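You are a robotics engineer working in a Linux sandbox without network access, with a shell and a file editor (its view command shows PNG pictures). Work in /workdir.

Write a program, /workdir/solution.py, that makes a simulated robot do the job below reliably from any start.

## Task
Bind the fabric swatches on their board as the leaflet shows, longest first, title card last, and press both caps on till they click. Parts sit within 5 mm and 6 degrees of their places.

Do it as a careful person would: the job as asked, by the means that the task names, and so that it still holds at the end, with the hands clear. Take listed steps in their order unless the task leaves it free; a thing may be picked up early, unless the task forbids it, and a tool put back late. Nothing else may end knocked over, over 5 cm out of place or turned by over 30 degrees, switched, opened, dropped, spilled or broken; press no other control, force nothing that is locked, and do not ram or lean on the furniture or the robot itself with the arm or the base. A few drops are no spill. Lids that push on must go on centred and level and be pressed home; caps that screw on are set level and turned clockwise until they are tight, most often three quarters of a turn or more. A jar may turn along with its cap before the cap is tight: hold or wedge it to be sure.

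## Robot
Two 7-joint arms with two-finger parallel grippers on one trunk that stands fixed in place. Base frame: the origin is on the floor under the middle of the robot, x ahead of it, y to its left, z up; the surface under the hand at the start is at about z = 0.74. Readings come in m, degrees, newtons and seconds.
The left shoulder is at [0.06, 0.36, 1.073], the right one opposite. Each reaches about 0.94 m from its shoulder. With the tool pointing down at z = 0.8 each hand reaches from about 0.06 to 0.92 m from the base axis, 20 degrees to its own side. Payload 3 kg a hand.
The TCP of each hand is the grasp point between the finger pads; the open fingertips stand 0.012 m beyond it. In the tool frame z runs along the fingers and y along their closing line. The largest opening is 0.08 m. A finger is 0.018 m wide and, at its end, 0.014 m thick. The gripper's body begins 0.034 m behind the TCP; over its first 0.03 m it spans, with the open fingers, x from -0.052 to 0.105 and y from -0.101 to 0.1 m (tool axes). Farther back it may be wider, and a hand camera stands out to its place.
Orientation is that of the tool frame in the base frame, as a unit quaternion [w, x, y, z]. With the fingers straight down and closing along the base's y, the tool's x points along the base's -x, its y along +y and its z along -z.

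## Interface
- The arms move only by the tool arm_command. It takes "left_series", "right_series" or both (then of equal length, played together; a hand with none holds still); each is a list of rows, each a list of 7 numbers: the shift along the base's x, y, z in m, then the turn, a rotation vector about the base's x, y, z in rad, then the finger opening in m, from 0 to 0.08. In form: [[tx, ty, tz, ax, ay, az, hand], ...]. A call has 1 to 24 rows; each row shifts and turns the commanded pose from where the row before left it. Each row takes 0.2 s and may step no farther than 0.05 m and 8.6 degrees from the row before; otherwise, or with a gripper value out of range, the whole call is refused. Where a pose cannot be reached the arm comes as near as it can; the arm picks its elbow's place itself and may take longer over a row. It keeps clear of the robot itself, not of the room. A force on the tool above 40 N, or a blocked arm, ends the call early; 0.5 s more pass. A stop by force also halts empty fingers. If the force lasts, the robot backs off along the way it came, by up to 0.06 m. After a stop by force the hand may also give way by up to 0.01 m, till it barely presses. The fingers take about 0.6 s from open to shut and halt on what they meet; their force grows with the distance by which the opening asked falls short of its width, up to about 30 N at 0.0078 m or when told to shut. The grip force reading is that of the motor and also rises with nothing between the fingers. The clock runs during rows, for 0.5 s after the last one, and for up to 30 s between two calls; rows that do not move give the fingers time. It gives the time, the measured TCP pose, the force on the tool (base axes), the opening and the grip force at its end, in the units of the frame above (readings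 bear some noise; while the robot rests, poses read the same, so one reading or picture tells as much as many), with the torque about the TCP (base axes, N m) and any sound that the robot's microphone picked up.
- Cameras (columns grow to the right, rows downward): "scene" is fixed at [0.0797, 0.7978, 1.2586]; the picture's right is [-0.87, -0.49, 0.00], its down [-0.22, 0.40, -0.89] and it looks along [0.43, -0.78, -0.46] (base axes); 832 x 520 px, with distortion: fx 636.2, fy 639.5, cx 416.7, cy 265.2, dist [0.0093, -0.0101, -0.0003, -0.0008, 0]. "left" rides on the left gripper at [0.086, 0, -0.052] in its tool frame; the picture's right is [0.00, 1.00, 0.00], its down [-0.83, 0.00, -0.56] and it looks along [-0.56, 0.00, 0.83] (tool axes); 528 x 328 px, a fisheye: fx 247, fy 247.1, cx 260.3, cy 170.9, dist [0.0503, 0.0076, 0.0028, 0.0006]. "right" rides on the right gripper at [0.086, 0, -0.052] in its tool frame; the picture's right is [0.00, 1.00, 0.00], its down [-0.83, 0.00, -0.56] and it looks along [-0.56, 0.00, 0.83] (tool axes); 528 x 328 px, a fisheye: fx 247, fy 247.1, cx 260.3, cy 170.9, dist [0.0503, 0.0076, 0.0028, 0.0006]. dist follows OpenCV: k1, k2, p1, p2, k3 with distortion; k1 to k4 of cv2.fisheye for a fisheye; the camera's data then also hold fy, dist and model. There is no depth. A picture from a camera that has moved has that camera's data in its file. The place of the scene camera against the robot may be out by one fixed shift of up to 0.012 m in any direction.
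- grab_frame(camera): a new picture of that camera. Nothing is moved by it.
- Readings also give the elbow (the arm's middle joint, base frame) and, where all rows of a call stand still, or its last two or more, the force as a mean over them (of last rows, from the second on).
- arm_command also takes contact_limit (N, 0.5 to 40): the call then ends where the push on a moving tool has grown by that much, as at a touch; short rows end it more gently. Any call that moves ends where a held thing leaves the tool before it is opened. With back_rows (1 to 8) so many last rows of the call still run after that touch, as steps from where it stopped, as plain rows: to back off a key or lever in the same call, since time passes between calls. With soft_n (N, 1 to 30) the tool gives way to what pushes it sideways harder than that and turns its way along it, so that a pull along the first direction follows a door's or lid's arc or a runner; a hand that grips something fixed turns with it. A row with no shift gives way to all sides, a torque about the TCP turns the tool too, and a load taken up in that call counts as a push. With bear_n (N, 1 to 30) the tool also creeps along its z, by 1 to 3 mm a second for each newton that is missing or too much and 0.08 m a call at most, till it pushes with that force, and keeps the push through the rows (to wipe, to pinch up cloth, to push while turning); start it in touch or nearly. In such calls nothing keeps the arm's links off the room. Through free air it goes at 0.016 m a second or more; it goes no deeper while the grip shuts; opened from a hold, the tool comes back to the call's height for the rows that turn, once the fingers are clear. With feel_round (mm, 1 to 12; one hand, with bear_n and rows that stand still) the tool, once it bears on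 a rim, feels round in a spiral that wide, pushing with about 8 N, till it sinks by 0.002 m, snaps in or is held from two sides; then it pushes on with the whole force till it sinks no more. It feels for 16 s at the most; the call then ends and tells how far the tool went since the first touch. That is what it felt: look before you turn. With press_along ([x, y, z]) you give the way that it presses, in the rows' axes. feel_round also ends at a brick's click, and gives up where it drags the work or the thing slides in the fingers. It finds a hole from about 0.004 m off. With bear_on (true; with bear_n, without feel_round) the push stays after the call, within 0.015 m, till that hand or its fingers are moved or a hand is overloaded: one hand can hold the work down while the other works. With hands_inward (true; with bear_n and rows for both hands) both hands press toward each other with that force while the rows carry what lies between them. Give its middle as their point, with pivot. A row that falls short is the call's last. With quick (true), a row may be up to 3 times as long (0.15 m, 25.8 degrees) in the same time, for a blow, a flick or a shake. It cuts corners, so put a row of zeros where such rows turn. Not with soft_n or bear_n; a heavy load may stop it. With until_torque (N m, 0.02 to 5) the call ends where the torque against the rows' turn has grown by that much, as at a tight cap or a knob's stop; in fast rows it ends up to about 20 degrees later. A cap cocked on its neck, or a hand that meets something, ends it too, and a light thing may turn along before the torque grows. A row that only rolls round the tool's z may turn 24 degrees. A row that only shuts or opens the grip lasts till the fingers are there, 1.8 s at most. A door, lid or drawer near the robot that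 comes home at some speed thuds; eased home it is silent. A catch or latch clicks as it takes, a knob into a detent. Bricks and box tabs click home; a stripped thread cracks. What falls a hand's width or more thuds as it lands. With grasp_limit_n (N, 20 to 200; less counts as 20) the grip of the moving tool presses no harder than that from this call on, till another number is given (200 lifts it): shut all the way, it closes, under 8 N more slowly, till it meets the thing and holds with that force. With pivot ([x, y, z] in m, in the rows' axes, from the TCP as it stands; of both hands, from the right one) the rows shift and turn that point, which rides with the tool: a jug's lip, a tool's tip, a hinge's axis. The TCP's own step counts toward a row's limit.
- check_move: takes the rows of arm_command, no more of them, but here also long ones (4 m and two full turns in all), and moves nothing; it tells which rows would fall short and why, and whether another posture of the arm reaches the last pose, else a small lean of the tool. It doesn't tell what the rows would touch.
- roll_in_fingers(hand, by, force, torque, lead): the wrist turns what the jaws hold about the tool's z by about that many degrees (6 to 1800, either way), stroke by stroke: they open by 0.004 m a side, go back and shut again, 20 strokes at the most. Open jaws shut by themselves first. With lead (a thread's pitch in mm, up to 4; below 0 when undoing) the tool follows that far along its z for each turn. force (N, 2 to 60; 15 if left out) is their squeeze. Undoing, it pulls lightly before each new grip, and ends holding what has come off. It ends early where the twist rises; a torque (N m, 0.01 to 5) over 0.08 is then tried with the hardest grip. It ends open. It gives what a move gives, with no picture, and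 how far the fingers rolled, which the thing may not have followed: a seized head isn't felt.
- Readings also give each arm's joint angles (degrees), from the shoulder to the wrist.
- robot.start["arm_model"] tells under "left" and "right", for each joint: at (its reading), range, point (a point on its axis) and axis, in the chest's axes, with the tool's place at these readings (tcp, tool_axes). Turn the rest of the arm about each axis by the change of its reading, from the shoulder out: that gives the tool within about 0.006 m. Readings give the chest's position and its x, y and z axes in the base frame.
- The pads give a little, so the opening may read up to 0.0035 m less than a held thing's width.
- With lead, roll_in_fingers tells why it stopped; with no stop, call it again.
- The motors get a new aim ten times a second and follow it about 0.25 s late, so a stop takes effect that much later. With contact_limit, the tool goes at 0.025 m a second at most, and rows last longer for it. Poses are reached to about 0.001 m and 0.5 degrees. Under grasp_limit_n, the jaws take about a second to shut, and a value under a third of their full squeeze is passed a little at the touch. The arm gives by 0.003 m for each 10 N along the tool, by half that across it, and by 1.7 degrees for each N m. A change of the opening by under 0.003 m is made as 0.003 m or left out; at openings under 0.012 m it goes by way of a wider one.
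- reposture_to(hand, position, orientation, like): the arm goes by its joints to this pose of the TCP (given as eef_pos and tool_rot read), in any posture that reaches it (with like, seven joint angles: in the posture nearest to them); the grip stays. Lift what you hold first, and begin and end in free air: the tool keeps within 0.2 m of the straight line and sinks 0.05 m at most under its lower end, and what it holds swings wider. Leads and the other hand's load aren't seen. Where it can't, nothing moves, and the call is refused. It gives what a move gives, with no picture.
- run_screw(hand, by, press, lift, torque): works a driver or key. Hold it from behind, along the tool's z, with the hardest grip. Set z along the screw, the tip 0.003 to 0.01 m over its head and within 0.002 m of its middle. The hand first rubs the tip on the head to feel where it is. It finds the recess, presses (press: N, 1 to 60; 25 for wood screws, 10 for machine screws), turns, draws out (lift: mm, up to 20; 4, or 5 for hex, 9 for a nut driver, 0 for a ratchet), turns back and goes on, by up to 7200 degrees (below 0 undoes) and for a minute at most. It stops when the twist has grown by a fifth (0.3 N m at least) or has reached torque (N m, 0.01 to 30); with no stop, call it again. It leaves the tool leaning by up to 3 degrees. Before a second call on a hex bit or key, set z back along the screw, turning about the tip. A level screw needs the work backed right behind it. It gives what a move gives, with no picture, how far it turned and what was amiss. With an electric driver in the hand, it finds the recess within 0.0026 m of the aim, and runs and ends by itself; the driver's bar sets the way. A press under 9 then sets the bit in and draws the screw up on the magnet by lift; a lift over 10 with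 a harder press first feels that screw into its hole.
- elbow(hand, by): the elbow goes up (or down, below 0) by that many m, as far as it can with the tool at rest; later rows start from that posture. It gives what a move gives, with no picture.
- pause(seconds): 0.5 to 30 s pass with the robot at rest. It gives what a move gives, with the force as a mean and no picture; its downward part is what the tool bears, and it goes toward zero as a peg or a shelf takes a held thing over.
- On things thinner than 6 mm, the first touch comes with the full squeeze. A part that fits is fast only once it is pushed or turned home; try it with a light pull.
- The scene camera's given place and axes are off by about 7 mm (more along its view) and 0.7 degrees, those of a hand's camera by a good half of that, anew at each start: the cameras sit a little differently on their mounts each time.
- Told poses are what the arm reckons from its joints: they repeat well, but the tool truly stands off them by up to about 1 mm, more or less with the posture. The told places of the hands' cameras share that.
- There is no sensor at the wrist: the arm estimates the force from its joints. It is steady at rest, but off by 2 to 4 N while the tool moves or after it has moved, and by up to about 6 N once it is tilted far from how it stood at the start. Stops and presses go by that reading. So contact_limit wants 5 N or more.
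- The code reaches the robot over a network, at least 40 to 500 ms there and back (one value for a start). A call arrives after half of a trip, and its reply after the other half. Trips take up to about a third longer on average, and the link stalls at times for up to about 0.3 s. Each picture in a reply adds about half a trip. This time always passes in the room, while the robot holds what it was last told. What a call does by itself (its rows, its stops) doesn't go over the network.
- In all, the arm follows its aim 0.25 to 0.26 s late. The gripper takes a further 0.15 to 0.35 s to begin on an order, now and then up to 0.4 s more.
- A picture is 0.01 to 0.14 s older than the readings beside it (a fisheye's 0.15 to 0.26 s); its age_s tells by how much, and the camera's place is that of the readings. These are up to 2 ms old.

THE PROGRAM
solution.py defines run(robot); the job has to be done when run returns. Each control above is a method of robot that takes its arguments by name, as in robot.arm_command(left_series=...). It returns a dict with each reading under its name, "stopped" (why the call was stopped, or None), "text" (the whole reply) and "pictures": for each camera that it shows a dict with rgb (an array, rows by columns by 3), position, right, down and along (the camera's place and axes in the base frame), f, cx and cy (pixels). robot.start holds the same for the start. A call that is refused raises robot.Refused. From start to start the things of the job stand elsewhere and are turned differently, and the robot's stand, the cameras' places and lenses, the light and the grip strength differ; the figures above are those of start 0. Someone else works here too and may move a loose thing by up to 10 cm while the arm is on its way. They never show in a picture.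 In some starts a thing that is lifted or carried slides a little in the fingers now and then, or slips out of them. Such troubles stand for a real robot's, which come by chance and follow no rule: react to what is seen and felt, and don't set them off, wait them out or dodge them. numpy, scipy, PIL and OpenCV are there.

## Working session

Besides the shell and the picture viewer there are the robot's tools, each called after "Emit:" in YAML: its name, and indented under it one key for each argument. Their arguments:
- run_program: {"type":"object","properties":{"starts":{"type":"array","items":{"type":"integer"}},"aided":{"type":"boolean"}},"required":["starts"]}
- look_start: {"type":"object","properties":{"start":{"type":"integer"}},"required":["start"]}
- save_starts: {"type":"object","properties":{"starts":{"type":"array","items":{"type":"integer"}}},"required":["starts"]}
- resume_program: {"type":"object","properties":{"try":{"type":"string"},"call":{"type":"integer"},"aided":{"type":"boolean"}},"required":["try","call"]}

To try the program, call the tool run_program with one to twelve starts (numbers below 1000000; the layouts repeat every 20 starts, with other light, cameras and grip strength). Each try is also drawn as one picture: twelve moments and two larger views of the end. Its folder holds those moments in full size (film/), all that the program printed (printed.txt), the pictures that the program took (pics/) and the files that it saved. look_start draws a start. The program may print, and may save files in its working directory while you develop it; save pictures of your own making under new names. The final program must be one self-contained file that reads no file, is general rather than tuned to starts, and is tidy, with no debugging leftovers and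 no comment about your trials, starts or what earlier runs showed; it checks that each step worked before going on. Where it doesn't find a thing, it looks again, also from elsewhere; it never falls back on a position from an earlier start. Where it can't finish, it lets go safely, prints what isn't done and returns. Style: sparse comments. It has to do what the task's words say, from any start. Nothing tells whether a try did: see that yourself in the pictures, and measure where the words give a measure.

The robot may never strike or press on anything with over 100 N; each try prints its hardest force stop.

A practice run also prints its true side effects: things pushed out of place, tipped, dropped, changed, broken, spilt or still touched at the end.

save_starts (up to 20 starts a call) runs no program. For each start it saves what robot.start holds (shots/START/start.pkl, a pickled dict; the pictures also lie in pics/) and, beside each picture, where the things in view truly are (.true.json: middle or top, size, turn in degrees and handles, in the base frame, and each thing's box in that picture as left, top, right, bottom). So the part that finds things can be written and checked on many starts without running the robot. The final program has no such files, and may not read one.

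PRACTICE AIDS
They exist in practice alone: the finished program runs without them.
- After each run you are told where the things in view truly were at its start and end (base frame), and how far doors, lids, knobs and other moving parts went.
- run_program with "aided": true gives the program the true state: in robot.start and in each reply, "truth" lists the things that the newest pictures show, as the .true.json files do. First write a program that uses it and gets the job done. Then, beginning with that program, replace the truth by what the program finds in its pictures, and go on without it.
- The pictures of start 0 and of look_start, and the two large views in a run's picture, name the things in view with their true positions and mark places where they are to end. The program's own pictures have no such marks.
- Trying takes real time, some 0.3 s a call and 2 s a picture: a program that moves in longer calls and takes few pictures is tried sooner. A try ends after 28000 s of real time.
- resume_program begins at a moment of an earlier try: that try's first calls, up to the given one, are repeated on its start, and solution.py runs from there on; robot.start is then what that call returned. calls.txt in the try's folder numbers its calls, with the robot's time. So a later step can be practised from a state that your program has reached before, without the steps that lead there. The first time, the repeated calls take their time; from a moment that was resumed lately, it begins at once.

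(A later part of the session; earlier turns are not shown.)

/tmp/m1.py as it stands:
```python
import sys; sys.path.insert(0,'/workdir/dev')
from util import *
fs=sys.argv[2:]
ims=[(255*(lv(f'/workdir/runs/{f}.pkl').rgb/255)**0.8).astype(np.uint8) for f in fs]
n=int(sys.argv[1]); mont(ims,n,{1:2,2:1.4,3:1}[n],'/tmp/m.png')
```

```bash
cd /workdir && grep -n -E "PLAN_CARD|SHOVE|SEEK_CARD|STOP" runs/031_start69/log.txt | cut -c1-200 | sed -n 1,110p; python /tmp/m1.py 3 031_start69/v023 031_start69/v025 031_start69/v027 031_start69/v045 031_start69/v080 031_start69/v120
```

```text
52:PLAN_CARD 0 right pos [-35.0, -0.0, 2.0] lean 20.0 roll 0.0 yaw 0.0 op 0.072 at [741.9, -166.0, 756.0] yaw 1 pitch 0 roll 0 sup 0.00 | err [-0.1, 0.9, 0.5] true tilt 0
83:SEEK_CARD at [749.5, -44.5, 753.2] yaw 1 pitch -1 roll -19 sup 1.00 | err [0.5, 0.1, -0.2] true tilt 20
84:PLAN_CARD 0 None at [749.5, -44.5, 753.2] yaw 1 pitch -1 roll -19 sup 1.00 | err [0.5, 0.1, -0.2] true tilt 20
87:  play r 13 {'contact_limit': 6} -> [0.6941, -0.0297, 0.7654] hd -180 ln -0 F [-0.3, 0.1, 0.0] op 0.0 t 120.4 STOP the force on the tool changed by as much as w  
91:SHOVE [ 0.6212 -0.0446  0.7532]
99:SEEK_CARD at [638.8, -39.1, 751.3] yaw 2 pitch -1 roll -13 sup 0.99 | err [0.8, 0.9, 1.6] true tilt 14
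100:PLAN_CARD 0 left pos [-49.0, -0.3, 3.5] lean 3.9 roll -9.9 yaw -0.0 op 0.072 at [638.8, -39.1, 751.3] yaw 2 pitch -1 roll -13 sup 0.99 | err [0.8, 0.9, 1.6] true tilt 14
106:  play l 7 {'contact_limit': 9} -> [0.5897, -0.0411, 0.7666] hd 2 ln 5 F [0.6, -2.0, -1.0] op 0.072 t 162.4 STOP the force on the tool changed by as much as w  
116:SEEK_CARD at [638.6, -39.6, 751.0] yaw 1 pitch -2 roll -12 sup 0.96 | err [0.5, 0.5, 1.6] true tilt 14
118:PLAN_CARD 0 left pos [-49.0, -0.3, 3.2] lean 3.9 roll -9.9 yaw -0.0 op 0.072 at [638.6, -39.6, 751.0] yaw 1 pitch -2 roll -12 sup 0.96 | err [0.5, 0.5, 1.6] true tilt 14
124:  play l 7 {'contact_limit': 9} -> [0.5901, -0.0418, 0.7673] hd 1 ln 5 F [-1.9, -0.3, -2.3] op 0.072 t 195.0 STOP the force on the tool changed by as much as w  
134:SEEK_CARD at [639.1, -39.6, 750.6] yaw 1 pitch -1 roll -12 sup 1.00 | err [0.1, 0.9, 0.4] true tilt 13
136:PLAN_CARD 0 left pos [-49.0, -0.3, 3.6] lean 3.9 roll -9.9 yaw 0.0 op 0.072 at [639.1, -39.6, 750.6] yaw 1 pitch -1 roll -12 sup 1.00 | err [0.1, 0.9, 0.4] true tilt 13
142:  play l 7 {'contact_limit': 9} -> [0.5892, -0.0409, 0.7668] hd 1 ln 5 F [1.4, -2.1, -1.4] op 0.072 t 226.7 STOP the force on the tool changed by as much as w  
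152:SEEK_CARD at [638.7, -39.5, 750.9] yaw 1 pitch -1 roll -12 sup 0.99 | err [-0.3, 0.3, 0.6] true tilt 13
154:PLAN_CARD 0 right pos [-49.0, -0.4, 4.0] lean 3.9 roll -9.9 yaw 0.0 op 0.072 at [638.7, -39.5, 750.9] yaw 1 pitch -1 roll -12 sup 0.99 | err [-0.3, 0.3, 0.6] true tilt 13
159:  play r 7 {'contact_limit': 9} -> [0.59, -0.04, 0.7667] hd 1 ln 5 F [0.8, -1.1, 0.8] op 0.0729 t 252.6 STOP the force on the tool changed by as much as w  
168:SEEK_CARD at [638.6, -39.3, 750.9] yaw -0 pitch -2 roll -12 sup 0.99 | err [0.5, 0.2, 1.7] true tilt 13
172:  play r 13 {'contact_limit': 6} -> [0.6042, -0.0242, 0.7628] hd 0 ln -0 F [1.3, -1.4, 0.1] op 0.0 t 268.3 STOP the force on the tool changed by as much as w  
176:SHOVE [ 0.6005 -0.0392  0.7509]
184:SEEK_CARD at [601.8, -39.4, 749.5] yaw -0 pitch 0 roll 0 sup 0.99 | err [0.8, 0.9, 0.0] true tilt 0
185:PLAN_CARD 0 right pos [-35.0, 0.0, 4.2] lean 4.0 roll 0.0 yaw -0.0 op 0.072 at [601.8, -39.4, 749.5] yaw -0 pitch 0 roll 0 sup 0.99 | err [0.8, 0.9, 0.0] true tilt 0
199:SEEK_CARD at [601.8, -39.7, 749.4] yaw -0 pitch 0 roll 0 sup 0.99 | err [0.8, 0.6, -0.1] true tilt 0
201:PLAN_CARD 0 left pos [-49.0, -0.0, 4.3] lean 4.0 roll 0.0 yaw -0.0 op 0.072 at [601.8, -39.7, 749.4] yaw -0 pitch 0 roll 0 sup 0.99 | err [0.8, 0.6, -0.1] true tilt 0
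207:  play l 7 {'contact_limit': 9} -> [0.5525, -0.0404, 0.7583] hd -1 ln 4 F [0.0, -0.1, -0.7] op 0.072 t 313.9 STOP the force on the tool changed by as much as w  
217:SEEK_CARD at [601.6, -40.4, 749.4] yaw -0 pitch 0 roll 0 sup 0.99 | err [0.6, 0.1, -0.1] true tilt 0
219:PLAN_CARD 0 left pos [-49.0, -0.0, 4.3] lean 4.0 roll 0.0 yaw -0.0 op 0.072 at [601.6, -40.4, 749.4] yaw -0 pitch 0 roll 0 sup 0.99 | err [0.6, 0.1, -0.1] true tilt 0
235:SEEK_CARD at [601.8, -40.8, 749.4] yaw -1 pitch 0 roll 0 sup 0.99 | err [0.8, -0.1, -0.1] true tilt 0
237:PLAN_CARD 0 left pos [-49.0, -0.0, 4.3] lean 4.0 roll 0.0 yaw 0.0 op 0.072 at [601.8, -40.8, 749.4] yaw -1 pitch 0 roll 0 sup 0.99 | err [0.8, -0.1, -0.1] true tilt 0
243:  play l 7 {'contact_limit': 9} -> [0.5521, -0.0412, 0.7582] hd -1 ln 4 F [1.0, -0.4, 0.3] op 0.072 t 371.1 STOP the force on the tool changed by as much as w  
253:SEEK_CARD at [602.6, -41.1, 749.6] yaw -1 pitch 0 roll 0 sup 0.99 | err [0.6, 0.6, 0.1] true tilt 0
257:  play r 7 {'contact_limit': 9} -> [0.5316, -0.0855, 0.7571] hd -91 ln -0 F [0.8, -1.2, 0.4] op 0.0 t 394.8 STOP the force on the tool changed by as much as w  
260:SHOVE [ 0.6031 -0.0413  0.7496]
268:SEEK_CARD at [602.3, -40.6, 749.6] yaw -1 pitch 0 roll 0 sup 0.99 | err [0.3, 1.2, 0.1] true tilt 0
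269:PLAN_CARD 0 right pos [-42.0, -0.0, 4.1] lean 4.0 roll 0.0 yaw 0.0 op 0.072 at [602.3, -40.6, 749.6] yaw -1 pitch 0 roll 0 sup 0.99 | err [0.3, 1.2, 0.1] true tilt 0
274:  play r 7 {'contact_limit': 9} -> [0.5601, -0.0395, 0.7575] hd -0 ln 4 F [1.0, -2.8, 0.7] op 0.0732 t 417.1 STOP the force on the tool changed by as much as w  
283:SEEK_CARD at [602.5, -41.1, 749.6] yaw -1 pitch 0 roll 0 sup 0.99 | err [0.5, 0.7, 0.1] true tilt 0
285:PLAN_CARD 0 left pos [-35.0, -0.0, 4.1] lean 4.0 roll 0.0 yaw 0.0 op 0.072 at [602.5, -41.1, 749.6] yaw -1 pitch 0 roll 0 sup 0.99 | err [0.5, 0.7, 0.1] true tilt 0
301:SEEK_CARD at [602.2, -40.7, 749.8] yaw -1 pitch 0 roll 0 sup 0.99 | err [0.2, 0.1, 0.3] true tilt 0
303:PLAN_CARD 0 left pos [-35.0, 0.0, 3.9] lean 4.0 roll 0.0 yaw -0.0 op 0.067 at [602.2, -40.7, 749.8] yaw -1 pitch 0 roll 0 sup 0.99 | err [0.2, 0.1, 0.3] true tilt 0
309:  play l 7 {'contact_limit': 9} -> [0.5664, -0.0414, 0.7583] hd -1 ln 4 F [0.5, 2.5, 0.6] op 0.0669 t 468.5 STOP the force on the tool changed by as much as w  
319:SEEK_CARD at [602.7, -41.6, 749.8] yaw -1 pitch 0 roll 0 sup 0.99 | err [0.7, 0.4, 0.3] true tilt 0
321:PLAN_CARD 0 left pos [-35.0, -0.0, 3.9] lean 4.0 roll 0.0 yaw -0.0 op 0.072 at [602.7, -41.6, 749.8] yaw -1 pitch 0 roll 0 sup 0.99 | err [0.7, 0.4, 0.3] true tilt 0
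327:  play l 7 {'contact_limit': 9} -> [0.5675, -0.042, 0.7579] hd -1 ln 4 F [-1.6, -0.9, 0.2] op 0.072 t 497.1 STOP the force on the tool changed by as much as w  
337:SEEK_CARD at [602.7, -42.0, 749.7] yaw -1 pitch 0 roll 0 sup 0.99 | err [0.7, 0.2, 0.2] true tilt 0
341:  play r 7 {'contact_limit': 9} -> [0.5308, -0.0856, 0.7572] hd -91 ln -0 F [-0.5, -0.5, 1.6] op 0.0006 t 520.6 STOP the force on the tool changed by as much as w  
344:SHOVE [ 0.6026 -0.0418  0.7497]
352:SEEK_CARD at [602.6, -41.8, 749.4] yaw -1 pitch 0 roll 0 sup 0.99 | err [0.6, 0.4, -0.1] true tilt 0
353:PLAN_CARD 0 left pos [-35.0, -0.0, 4.3] lean 4.0 roll 0.0 yaw 0.0 op 0.072 at [602.6, -41.8, 749.4] yaw -1 pitch 0 roll 0 sup 0.99 | err [0.6, 0.4, -0.1] true tilt 0
369:SEEK_CARD at [602.2, -42.1, 749.9] yaw -1 pitch 0 roll 0 sup 0.99 | err [0.3, 0.5, 0.4] true tilt 0
371:PLAN_CARD 0 right pos [-35.0, -0.0, 3.8] lean 4.0 roll 0.0 yaw 0.0 op 0.072 at [602.2, -42.1, 749.9] yaw -1 pitch 0 roll 0 sup 0.99 | err [0.3, 0.5, 0.4] true tilt 0
376:  play r 7 {'contact_limit': 9} -> [0.5671, -0.0409, 0.7576] hd -1 ln 4 F [1.4, -0.4, 1.7] op 0.0726 t 571.8 STOP the force on the tool changed by as much as w  
385:SEEK_CARD at [602.3, -41.2, 749.7] yaw -1 pitch 0 roll 0 sup 0.99 | err [0.3, 0.4, 0.2] true tilt 0
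387:PLAN_CARD 0 left pos [-42.0, 0.0, 4.0] lean 4.0 roll 0.0 yaw 0.0 op 0.072 at [602.3, -41.2, 749.7] yaw -1 pitch 0 roll 0 sup 0.99 | err [0.3, 0.4, 0.2] true tilt 0
393:  play l 7 {'contact_limit': 9} -> [0.5604, -0.0418, 0.7581] hd -2 ln 4 F [0.2, -0.3, -0.6] op 0.072 t 594.5 STOP the force on the tool changed by as much as w  
403:SEEK_CARD at [603.2, -43.0, 749.3] yaw -2 pitch 0 roll 0 sup 0.99 | err [0.2, 0.9, -0.2] true tilt 0
405:PLAN_CARD 0 left pos [-42.0, 0.0, 4.4] lean 4.0 roll 0.0 yaw -0.0 op 0.072 at [603.2, -43.0, 749.3] yaw -2 pitch 0 roll 0 sup 0.99 | err [0.2, 0.9, -0.2] true tilt 0
421:SEEK_CARD at [602.7, -43.9, 749.4] yaw -2 pitch 0 roll 0 sup 0.99 | err [0.7, 1.1, -0.1] true tilt 0
429:SHOVE [ 0.6032 -0.044   0.7494]
438:SEEK_CARD at [602.8, -44.1, 749.9] yaw -2 pitch 0 roll 0 sup 0.99 | err [0.8, 0.9, 0.4] true tilt 0
439:PLAN_CARD 0 left pos [-42.0, 0.0, 3.8] lean 4.0 roll 0.0 yaw 0.0 op 0.072 at [602.8, -44.1, 749.9] yaw -2 pitch 0 roll 0 sup 0.99 | err [0.8, 0.9, 0.4] true tilt 0
455:SEEK_CARD at [603.0, -43.9, 749.7] yaw -2 pitch 0 roll 0 sup 0.99 | err [1.0, 0.1, 0.2] true tilt 0
457:PLAN_CARD 0 right pos [-49.0, -0.0, 5.0] lean 12.0 roll 0.0 yaw 0.0 op 0.072 at [603.0, -43.9, 749.7] yaw -2 pitch 0 roll 0 sup 0.99 | err [1.0, 0.1, 0.2] true tilt 0
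471:SEEK_CARD at [602.9, -43.6, 749.7] yaw -2 pitch 0 roll 0 sup 0.99 | err [0.9, 0.5, 0.2] true tilt 0
473:PLAN_CARD 0 left pos [-35.0, 0.0, 4.0] lean 4.0 roll 0.0 yaw -0.0 op 0.072 at [602.9, -43.6, 749.7] yaw -2 pitch 0 roll 0 sup 0.99 | err [0.9, 0.5, 0.2] true tilt 0
479:  play l 7 {'contact_limit': 9} -> [0.5673, -0.0441, 0.7581] hd -2 ln 4 F [0.4, -1.4, 0.5] op 0.0729 t 728.9 STOP the force on the tool changed by as much as w  
489:SEEK_CARD at [603.4, -44.2, 749.7] yaw -2 pitch 0 roll 0 sup 0.99 | err [0.4, 0.3, 0.2] true tilt 0
491:PLAN_CARD 0 right pos [-49.0, -0.0, 4.0] lean 4.0 roll 0.0 yaw 0.0 op 0.072 at [603.4, -44.2, 749.7] yaw -2 pitch 0 roll 0 sup 0.99 | err [0.4, 0.3, 0.2] true tilt 0
505:SEEK_CARD at [604.0, -44.6, 749.7] yaw -2 pitch 0 roll 0 sup 0.99 | err [1.1, 1.0, 0.2] true tilt 0
510:  play l 7 {'contact_limit': 9} -> [0.5321, -0.0879, 0.7579] hd 88 ln 0 F [1.0, -0.4, 0.8] op 0.0 t 772.7 STOP the force on the tool changed by as much as w  
513:SHOVE [ 0.6046 -0.0454  0.7497]
522:SEEK_CARD at [604.0, -45.5, 749.8] yaw -2 pitch 0 roll 0 sup 0.96 | err [0.0, -0.0, 0.3] true tilt 0
523:PLAN_CARD 0 left pos [-35.0, 0.0, 3.9] lean 4.0 roll 0.0 yaw 0.0 op 0.072 at [604.0, -45.5, 749.8] yaw -2 pitch 0 roll 0 sup 0.96 | err [0.0, -0.0, 0.3] true tilt 0
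539:SEEK_CARD at [603.5, -45.4, 749.7] yaw -2 pitch 0 roll 0 sup 0.99 | err [0.6, 0.3, 0.2] true tilt 0
541:PLAN_CARD 0 left pos [-35.0, -0.0, 4.0] lean 4.0 roll 0.0 yaw -0.0 op 0.072 at [603.5, -45.4, 749.7] yaw -2 pitch 0 roll 0 sup 0.99 | err [0.6, 0.3, 0.2] true tilt 0
547:  play l 7 {'contact_limit': 9} -> [0.5688, -0.0458, 0.7582] hd -2 ln 4 F [-0.5, 0.5, 0.2] op 0.0726 t 832.7 STOP the force on the tool changed by as much as w  
557:SEEK_CARD at [602.8, -46.2, 749.4] yaw -2 pitch 0 roll 0 sup 0.99 | err [-0.2, 0.6, -0.1] true tilt 0
559:PLAN_CARD 0 right pos [-49.0, 0.0, 4.3] lean 4.0 roll 0.0 yaw 0.0 op 0.072 at [602.8, -46.2, 749.4] yaw -2 pitch 0 roll 0 sup 0.99 | err [-0.2, 0.6, -0.1] true tilt 0
573:SEEK_CARD at [602.9, -46.0, 749.7] yaw -2 pitch 0 roll 0 sup 0.99 | err [-0.0, 0.9, 0.2] true tilt 0
575:PLAN_CARD 0 left pos [-35.0, -0.0, 4.0] lean 4.0 roll 0.0 yaw -0.0 op 0.067 at [602.9, -46.0, 749.7] yaw -2 pitch 0 roll 0 sup 0.99 | err [-0.0, 0.9, 0.2] true tilt 0
581:  play l 7 {'contact_limit': 9} -> [0.5681, -0.0463, 0.758] hd -2 ln 4 F [-0.3, -1.2, 1.1] op 0.0666 t 878.8 STOP the force on the tool changed by as much as w  
591:SEEK_CARD at [603.7, -47.3, 749.9] yaw -3 pitch 0 roll 0 sup 1.00 | err [0.8, 0.8, 0.4] true tilt 0
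595:  play r 7 {'contact_limit': 9} -> [0.5306, -0.0891, 0.757] hd -93 ln -0 F [1.0, -1.4, 1.8] op 0.0 t 902.1 STOP the force on the tool changed by as much as w  
598:SHOVE [ 0.6035 -0.0472  0.7499]
606:SEEK_CARD at [603.7, -47.4, 749.5] yaw -2 pitch 0 roll 0 sup 0.99 | err [0.7, 0.6, -0.0] true tilt 0
```

View /tmp/m.png

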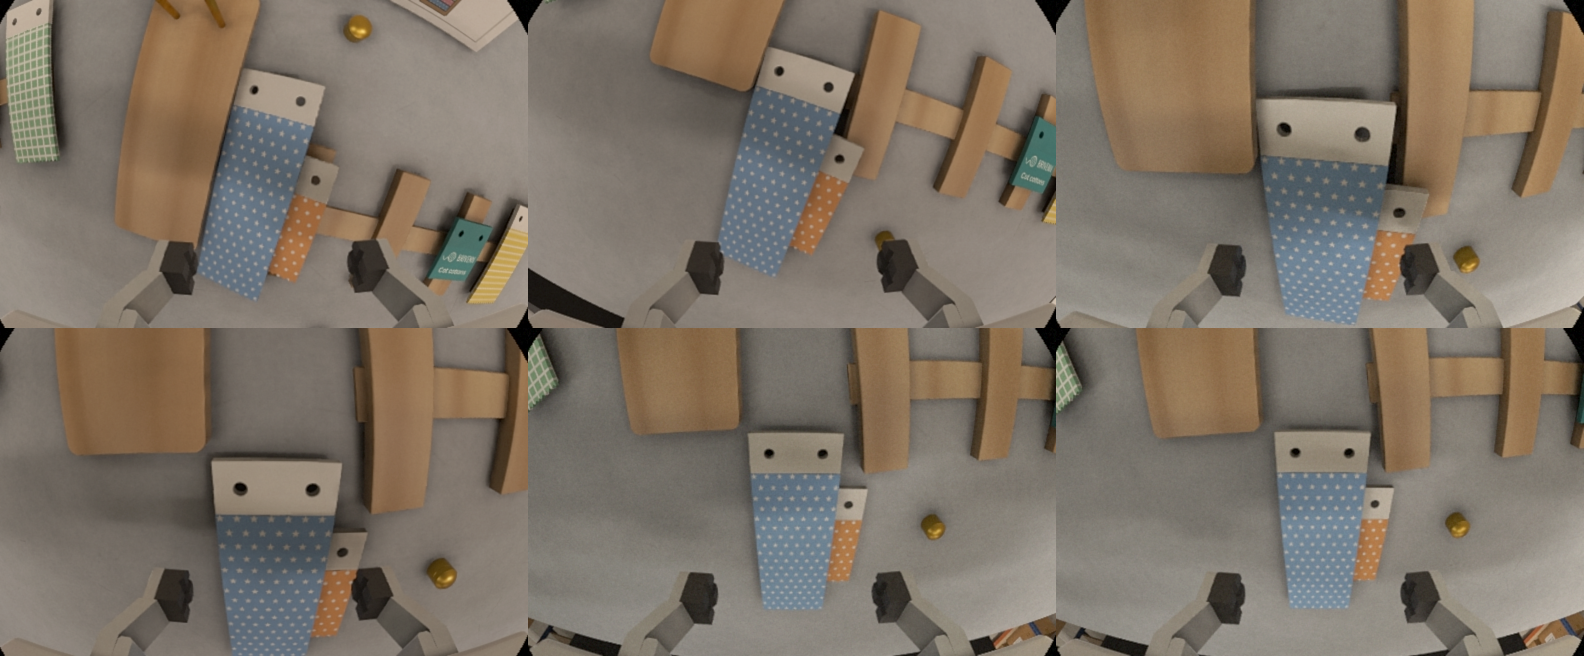

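```bash
cd /workdir && python /tmp/t19.py 031_start3; cat /tmp/t19.py; grep -n -E "PLAN_CARD|SHOVE|SEEK_CARD|STOP|INJECT|PUT_DOWN|PLAN_CAP" runs/031_start3/log.txt | cut -c1-190 | sed -n 1,90p
```

```text
65   look v019.pkl ('swatch board', False) [0.624, -0.007, 0.771] -76.0 -> [0.567, -0.018, 0.771] -76.0
85   look v022.pkl ('card rest', False) [0.637, -0.258, 0.745] -89.0 -> [0.631, -0.263, 0.745] -81.0
import sys; sys.path.insert(0,'/workdir/dev')
from util import *
r='/workdir/runs/'+sys.argv[1]; L=open(r+'/log.txt').read().split('\n'); last={}
for i,l in enumerate(L):
    if l.startswith('  look'):
        T=pickle.load(open(r+'/'+l.split()[1],'rb'))['truth'] or []
        for t in T:
            if 'rest' in t['name'] or 'board' in t['name']:
                k=(t['name'],t['centre'][1]>0 and 'rest' in t['name'])
                if k in last and (apart(last[k]['centre'],t['centre'])>0.004 or abs(last[k]['yaw']-t['yaw'])>2): print(i+1,l,k,last[k]['centre'],last[k]['yaw'],'->',t['centre'],t['yaw'])
                last[k]=t
52:PLAN_CARD 0 right pos [-35.0, 0.0, 2.0] lean 12.0 roll 0.0 yaw -0.0 op 0.072 at [707.8, -213.0, 756.0] yaw 1 pitch 0 roll 0 sup 0.00 | err [0.8, -0.5, 0.5] true tilt 0
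63:INJECTED DROP
75:SEEK_CARD at [676.4, -77.0, 751.9] yaw 8 pitch -1 roll -17 sup 1.00 | err [1.2, 0.2, -0.5] true tilt 19
76:PLAN_CARD 0 None at [676.4, -77.0, 751.9] yaw 8 pitch -1 roll -17 sup 1.00 | err [1.2, 0.2, -0.5] true tilt 19
79:  play r 13 {'contact_limit': 6} -> [0.6187, -0.0688, 0.7637] hd -82 ln 0 F [-0.7, -0.2, 0.4] op 0.0 t 107.3 STOP the force on the tool changed by as much as w  
83:SHOVE [ 0.5495 -0.0945  0.7519]
91:SEEK_CARD at [570.6, -85.8, 750.5] yaw 10 pitch -1 roll -12 sup 1.00 | err [0.8, -0.1, 0.3] true tilt 13
92:PLAN_CARD 0 right pos [-100.0, -0.2, 3.1] lean 3.9 roll -9.9 yaw -0.0 op 0.072 at [570.6, -85.8, 750.5] yaw 10 pitch -1 roll -12 sup 1.00 | err [0.8, -0.1, 0.3] true tilt 13
104:PUT_DOWN
106:  play r 9 {'contact_limit': 9} -> [0.4205, -0.1401, 0.7588] hd -10 ln 4 F [0.4, 0.4, 0.8] op 0.0548 t 154.9 STOP the force on the tool changed by as much as w  
116:SEEK_CARD at [518.6, -157.8, 756.0] yaw -10 pitch 0 roll 0 sup 0.98 | err [0.6, -0.8, 4.5] true tilt 4
117:PLAN_CARD 0 left pos [-35.0, 0.0, 2.0] lean 12.0 roll 0.0 yaw 0.0 op 0.072 at [518.6, -157.8, 756.0] yaw -10 pitch 0 roll 0 sup 0.98 | err [0.6, -0.8, 4.5] true tilt 4
122:PLAN_CARD 0 left pos [-48.7, 0.0, 4.4] lean 12.0 roll 0.0 yaw 0.0 op 0.072 at [517.7, -157.2, 757.4] yaw -10 pitch 6 roll 1 sup 0.99 | err [0.5, 0.2, -2.0] true tilt 4
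155:PLAN_CARD 1 left pos [-35.0, 0.0, 2.0] lean 12.0 roll 0.0 yaw 0.0 op 0.072 at [668.2, 268.1, 756.0] yaw -6 pitch 0 roll 0 sup 0.00 | err [0.1, -0.2, 0.5] true tilt 0
162:INJECTED DROP
175:SEEK_CARD at [667.6, 268.6, 756.0] yaw -6 pitch 0 roll 0 sup 0.92 | err [0.4, 0.0, 0.5] true tilt 0
176:PLAN_CARD 1 left pos [-35.0, -0.0, 2.0] lean 12.0 roll 0.0 yaw -0.0 op 0.072 at [667.6, 268.6, 756.0] yaw -6 pitch 0 roll 0 sup 0.92 | err [0.4, 0.0, 0.5] true tilt 0
212:INJECTED FLIP
213:PLAN_CARD 2 right pos [-42.0, 0.0, 2.0] lean 47.0 roll 0.0 yaw -0.0 op 0.072 DOWN at [642.2, 95.2, 756.0] yaw -6 pitch 0 roll 0 sup 0.00 | err [0.5, -1.3, 0.5] true tilt 0
217:  play r 7 {'contact_limit': 9} -> [0.6, 0.0999, 0.7636] hd -6 ln 47 F [-0.6, -0.7, 0.3] op 0.0716 t 271.3 STOP the force on the tool changed by as much as w  
220:PUT_DOWN
233:SEEK_CARD at [521.5, 337.6, 761.0] yaw -170 pitch 0 roll 0 sup 0.99 | err [-0.4, 0.6, 0.5] true tilt 0
234:PLAN_CARD 2 left pos [-35.0, 0.0, 2.0] lean 20.0 roll 0.0 yaw -0.0 op 0.063 at [521.5, 337.6, 761.0] yaw -170 pitch 0 roll 0 sup 0.99 | err [-0.4, 0.6, 0.5] true tilt 0
260:  play l 8 {'contact_limit': 7} -> [0.5973, -0.0096, 0.7774] hd 14 ln 21 F [-0.2, 1.7, 1.2] op 0.0554 t 346.5 STOP the force on the tool changed by as much as w  
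271:PLAN_CARD 3 right pos [-29.0, 0.0, 2.0] lean 12.0 roll 0.0 yaw -0.0 op 0.072 at [689.1, -387.9, 756.0] yaw 1 pitch 0 roll 0 sup 0.00 | err [-11.4, 2.9, 0.5] true tilt 0
276:PLAN_CARD 3 right pos [-35.0, 0.0, 2.0] lean 12.0 roll 0.0 yaw 0.0 op 0.072 at [700.1, -384.2, 756.0] yaw 9 pitch 0 roll 0 sup 0.97 | err [0.2, -0.0, 0.5] true tilt 0
287:INJECTED DROP
299:SEEK_CARD at [632.0, -123.4, 760.4] yaw 13 pitch 0 roll 0 sup 1.00 | err [0.8, -0.4, -0.1] true tilt 0
300:PLAN_CARD 3 right pos [-35.0, 0.0, 2.0] lean 4.0 roll 0.0 yaw -0.0 op 0.072 at [632.0, -123.4, 760.4] yaw 13 pitch 0 roll 0 sup 1.00 | err [0.8, -0.4, -0.1] true tilt 0
329:PLAN_CARD 4 left pos [-29.0, -0.0, 2.0] lean -4.0 roll 0.0 yaw -0.0 op 0.072 at [654.6, 357.6, 756.0] yaw -6 pitch 0 roll 0 sup 0.00 | err [-1.1, 1.2, 0.5] true tilt 0
341:INJECTED DROP
362:SEEK_CARD at [601.6, -9.2, 777.0] yaw 13 pitch 0 roll 0 sup 1.00 | err [0.7, -0.6, 0.5] true tilt 0
363:PLAN_CARD 4 right pos [-42.0, 0.0, 8.7] lean 4.0 roll 0.0 yaw -0.0 op 0.072 at [601.6, -9.2, 777.0] yaw 13 pitch 0 roll 0 sup 1.00 | err [0.7, -0.6, 0.5] true tilt 0
396:PLAN_CARD 5 right pos [-29.0, 0.0, 2.2] lean -4.0 roll 0.0 yaw -0.0 op 0.072 at [568.8, -117.1, 757.3] yaw 10 pitch 9 roll 1 sup 0.96 | err [0.6, 1.0, -1.2] true tilt 10
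407:INJECTED DROP
427:SEEK_CARD at [593.6, -39.4, 782.0] yaw 12 pitch 0 roll 0 sup 1.00 | err [0.9, -0.6, 0.5] true tilt 0
428:PLAN_CARD 5 left pos [-68.0, 0.0, 2.2] lean 27.0 roll 0.0 yaw -0.0 op 0.072 at [593.6, -39.4, 782.0] yaw 12 pitch 0 roll 0 sup 1.00 | err [0.9, -0.6, 0.5] true tilt 0
441:PUT_DOWN
456:SEEK_CARD at [529.5, -148.4, 745.0] yaw 8 pitch 0 roll 0 sup 1.00 | err [0.4, -0.3, 0.5] true tilt 0
457:PLAN_CARD 5 right pos [-35.0, -0.0, 8.7] lean 4.0 roll 0.0 yaw 0.0 op 0.072 at [529.5, -148.4, 745.0] yaw 8 pitch 0 roll 0 sup 1.00 | err [0.4, -0.3, 0.5] true tilt 0
486:INJECTED FLIP
487:PLAN_CARD 6 right pos [-49.0, -0.0, 2.0] lean 47.0 roll 0.0 yaw 0.0 op 0.072 DOWN at [621.0, 185.1, 756.0] yaw -6 pitch 0 roll 0 sup 0.00 | err [0.2, -1.2, 0.5] true tilt 0
493:PUT_DOWN
506:SEEK_CARD DOWN at [460.3, 118.9, 745.0] yaw -10 pitch 0 roll 0 sup 1.00 | err [-0.3, 0.6, 0.5] true tilt 180
507:PLAN_CARD 6 right pos [-29.0, 0.0, 10.9] lean 47.0 roll 0.0 yaw 0.0 op 0.072 DOWN at [460.3, 118.9, 745.0] yaw -10 pitch 0 roll 0 sup 1.00 | err [-0.3, 0.6, 0.5] true tilt 180
520:PUT_DOWN
533:SEEK_CARD at [468.6, 115.4, 745.0] yaw -10 pitch 0 roll 0 sup 1.00 | err [-0.1, -0.2, 0.5] true tilt 0
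534:PLAN_CARD 6 right pos [-29.0, -0.0, 8.7] lean 4.0 roll 0.0 yaw -0.0 op 0.072 at [468.6, 115.4, 745.0] yaw -10 pitch 0 roll 0 sup 1.00 | err [-0.1, -0.2, 0.5] true tilt 0
569:PLAN_CARD 7 right pos [-35.0, -0.0, 2.1] lean 4.0 roll 0.0 yaw 0.0 op 0.072 at [656.1, -302.9, 756.0] yaw 9 pitch 0 roll 0 sup 1.00 | err [-0.1, 0.1, 0.5] true tilt 0
619:PLAN_CAP left hd 80 lean 5 op 0.034 off [0.0, 0.0, 6.3]
630:INJECTED DROP
648:PLAN_CAP right hd 10 lean 5 op 0.034 off [0.0, 0.0, 6.3]
659:INJECTED DROP
676:PLAN_CAP right hd -220 lean 32 op 0.024 off [0.0, 0.0, 9.6]
687:INJECTED DROP
704:PLAN_CAP right hd -80 lean 5 op 0.034 off [0.0, 0.0, 6.3]
726:  play r 6 {'contact_limit': 14} -> [0.6297, 0.0149, 0.8061] hd -67 ln 5 F [-0.5, -1.2, 3.8] op 0.0158 t 920.7 STOP the force on the tool changed by as much as w ['heard: snap'] 
738:PLAN_CAP right hd -50 lean 5 op 0.034 off [0.0, 0.0, 6.3]
765:  play r 6 {'contact_limit': 14} -> [0.6379, -0.0165, 0.8059] hd -29 ln 5 F [-0.3, 0.6, 1.4] op 0.0162 t 964.8 STOP the force on the tool changed by as much as w ['heard: snap'] 
```

```bash
cd /workdir && mkdir -p keep/v6 && cp dev/p*.py keep/v6/ && cd dev && cat dbg.py inject.py ed.py mk.sh
```

```text
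import pickle
def log(*a):
    print(*[np.round(x,4) if isinstance(x,(np.ndarray,float)) else x for x in a],file=open('log.txt','a'))
_play=Hand.play
def play(self,rows,**o):
    r=_play(self,rows,**o); L=self.reply; h=self.name
    snd=[l for l in L['text'].split('\n') if l.startswith('heard')]
    st=(L['stopped'] or '').split('): ')[-1][:45]
    log('  play',h[0],len(rows),o or '','->',L[h+'_eef_pos'],'hd %.0f ln %.0f'%(self.winding(self.axes),lean_of(self.axes)),'F',L[h+'_wrist_force'],'op',L[h+'_opening'],'t',L['t'],st and 'STOP '+st,snd or '',[l[:160] for l in L['text'].split('\n') if 'out of reach' in l] or '')
    return r
Hand.play=play
COUNT=[0]; TRUTH=[None]
def look(self,name=''):
    r=self.robot.grab_frame(camera=self.name); self._listen(r)
    d={k:v for k,v in self.reply.items() if k!='pictures'}
    d['pic']=r['pictures'][self.name]; d['cam']=self.name; d['truth']=TRUTH[0]=r.get('truth'); d['error']=self.camera.error.copy(); d['gain']=self.camera.gain.copy()
    f='v%03d%s.pkl'%(COUNT[0],name); COUNT[0]+=1
    pickle.dump(d,open(f,'wb')); log('  look',f)
    v=View(d['pic'],self.camera,self.tcp,self.axes,self.opening); v.truth=d['truth']; v.name=f
    return v
Hand.look=look
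def trace(cls,name,show=None):
    f=getattr(cls,name)
    def g(self,*a,**k):
        r=f(self,*a,**k)
        log(name.upper(),show(self,r,*a,**k) if show else r)
        return r
    setattr(cls,name,g)
def r1(x): return np.round(np.asarray(x,float),1).tolist()
def showheld(h):
    if not h: return None
    return 'pos %s lean %.1f roll %.1f yaw %.1f'%(r1(-h.place@h.axes*1000),lean_of(h.axes.T),np.degrees(h.axes[1,2]),np.degrees(h.axes[1,0]))
def showcard(c):
    s='DOWN '*int(c.face_down)+'at %s yaw %.0f pitch %.0f roll %.0f sup %.2f'%(r1(c.place*1000),c.yaw,elevation(c.axes[:,0]),elevation(c.axes[:,1]),c.support)
    for t in TRUTH[0] or []:
        if t['name'] in('fabric swatch','title card') and abs(t['size'][1]-c.length)<0.003:
            s+=' | err %s true tilt %d'%(r1((c.points([MARGIN-c.length/2,0,-THICK/2])-t['centre'])*1000),t['tilt'])
    return s
def showcap(c):
    if not c: return None
    s='at %s dome %.0f/%.0f sup %.2f'%(r1(c.place*1000),heading(c.axes[:,2]),c.tilt,c.support)
    T=[t for t in TRUTH[0] or [] if 'cap' in t['name']]
    if T:
        t=min(T,key=lambda t:apart(t['centre'],c.place)); s+=' | err %s true tilt %d yaw %d'%(r1((c.place-t['centre'])*1000),t['tilt'],t['yaw'])
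    return s
trace(Job,'calibrate',lambda s,r,h,v,a:(h.name,bool(r),np.round(np.degrees(h.camera.error[:3]),2).tolist(),r1(h.camera.error[3:]*1000)))
trace(Job,'plan_card',lambda s,r:'%d %s %s'%(s.scene.bound,r and '%s %s op %s'%(r[0].name,showheld(r[1]),r[2]),showcard(s.scene.card)))
trace(Job,'regard_card',lambda s,r,h:showheld(h.held))
trace(Job,'pick_card'); trace(Job,'thread_card',lambda s,r,h:'HELD' if h.held else ''); trace(Scene,'note_card_home')
trace(Job,'seek_card',lambda s,r,n:s.scene.bound<8 and showcard(s.scene.card)); trace(Job,'seek_board'); trace(Job,'shove')
_pd=Job.put_down
def put_down(self,hand):
    if hand.held: log('PUT_DOWN')
    return _pd(self,hand)
Job.put_down=put_down
_park=Hand.park
def park(self,straighten=False):
    if straighten: log('STRAIGHTEN',self.name)
    return _park(self,straighten)
Hand.park=park
_fb=find_board
def find_board(v,c,k=False,known=None):
    b=_fb(v,c,k,known); log('  board',b and (r1(b.place*1000),r1(b.yaw),r1(apart(*b.tips)*1000),r1(rim_match(v,b,c)))); return b
trace(Job,'examine_cap',lambda s,r,c:showcap(r))
trace(Job,'plan_cap',lambda s,r,c:r and '%s hd %.0f lean %.0f op %s off %s'%(r[0].name,r[0].winding(r[2]),lean_of(r[2]),r[3],r1(r[1]*1000)))
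trace(Job,'pick_cap')
trace(Job,'regard_cap',lambda s,r,h:h.held and r1(h.axes@h.held.place@turn(h.winding(h.axes))*1000))
trace(Job,'set_cap'); trace(Job,'press_cap')
_run=run
def run(robot):
    import traceback
    try: _run(robot)
    except Exception:
        log(traceback.format_exc()); raise


CHANCE=0.7
_rng=[None]; _doom={'at':None,'n':{}}
_grasp=Hand.grasp
def grasp(self,thing,force):
    r=_grasp(self,thing,force)
    if _rng[0] is None: _rng[0]=np.random.default_rng(int(abs(np.asarray(self.robot.start['pictures']['left']['rgb'],float).sum())))
    key=getattr(thing,'length','cap'); n=_doom['n'].get(key,0); _doom['at']=None
    if r and _rng[0].random()<(0.75 if key=='cap' else CHANCE) and n<(3 if key=='cap' else 1):
        _doom['n'][key]=n+1; _doom['at']=_rng[0].random(); _doom['calls']=0
    return r
Hand.grasp=grasp
_play2=Hand.play
def play2(self,rows,**o):
    if self.held and _doom['at'] is not None and not o:
        _doom['calls']+=1; u=_doom['at']
        if (_doom['calls']==1 and u<0.12) or (_doom['calls']==2 and u<0.92) or _doom['calls']==3:
            k=int(len(rows)*(_rng[0].random()*0.6 if _doom['calls']==1 else _rng[0].random())); _doom['at']=None
            w=self.held.width+0.012
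            if k>20: _play2(self,rows[:k-3]); rows=rows[k-3:]; k=3
            rows=[list(r) for r in rows[:k+3]]+self.still(2)
            for r in rows[k:]: r[6]=w
            log('INJECTED DROP'); h=self.held; self.held=None
            _play2(self,rows); self.stopped='left the tool'; self.held=h; self._lose()
            return False
    return _play2(self,rows,**o)
Hand.play=play2
FLIP=0.2
_bind=Job.bind_card
def bind_card(self):
    scene=self.scene; card=scene.card
    if _rng[0] is not None and _rng[0].random()<FLIP*(2 if card.title else 1):
        log('INJECTED FLIP')
        card.face_down=True; self.setbacks=0
        plan=self.plan_card()
        if plan:
            hand,held,opening=plan
            self.make_room(hand); hand.grip=opening
            tcp,axes=held.tool_pose(card.place,card.axes)
            hand.travel(at_height(tcp,0.83),axes); hand.move(tcp+0.028*UP); hand.lower(tcp,axes); _grasp(hand,card,20); hand.rise()
            _doom['at']=None; _doom['n'][card.length]=1
            self.put_down(hand); self.seek_card(hand.released.place)
        else: card.face_down=False
    return _bind(self)
Job.bind_card=bind_card
def sub(f,a,b):
    f='/workdir/dev/'+f; s=open(f).read(); assert s.count(a)==1,(f,a,s.count(a)); open(f,'w').write(s.replace(a,b))
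def cut(f,a,b,new):
    f='/workdir/dev/'+f; s=open(f).read(); i=s.index(a); j=s.index(b,i) if b else len(s); open(f,'w').write(s[:i]+new+s[j:])
#!/bin/bash
# mk.sh extra files...: builds solution.py from the parts plus extras
cd /workdir/dev; cat p[0-9]_*.py "$@" > ../solution.py
```

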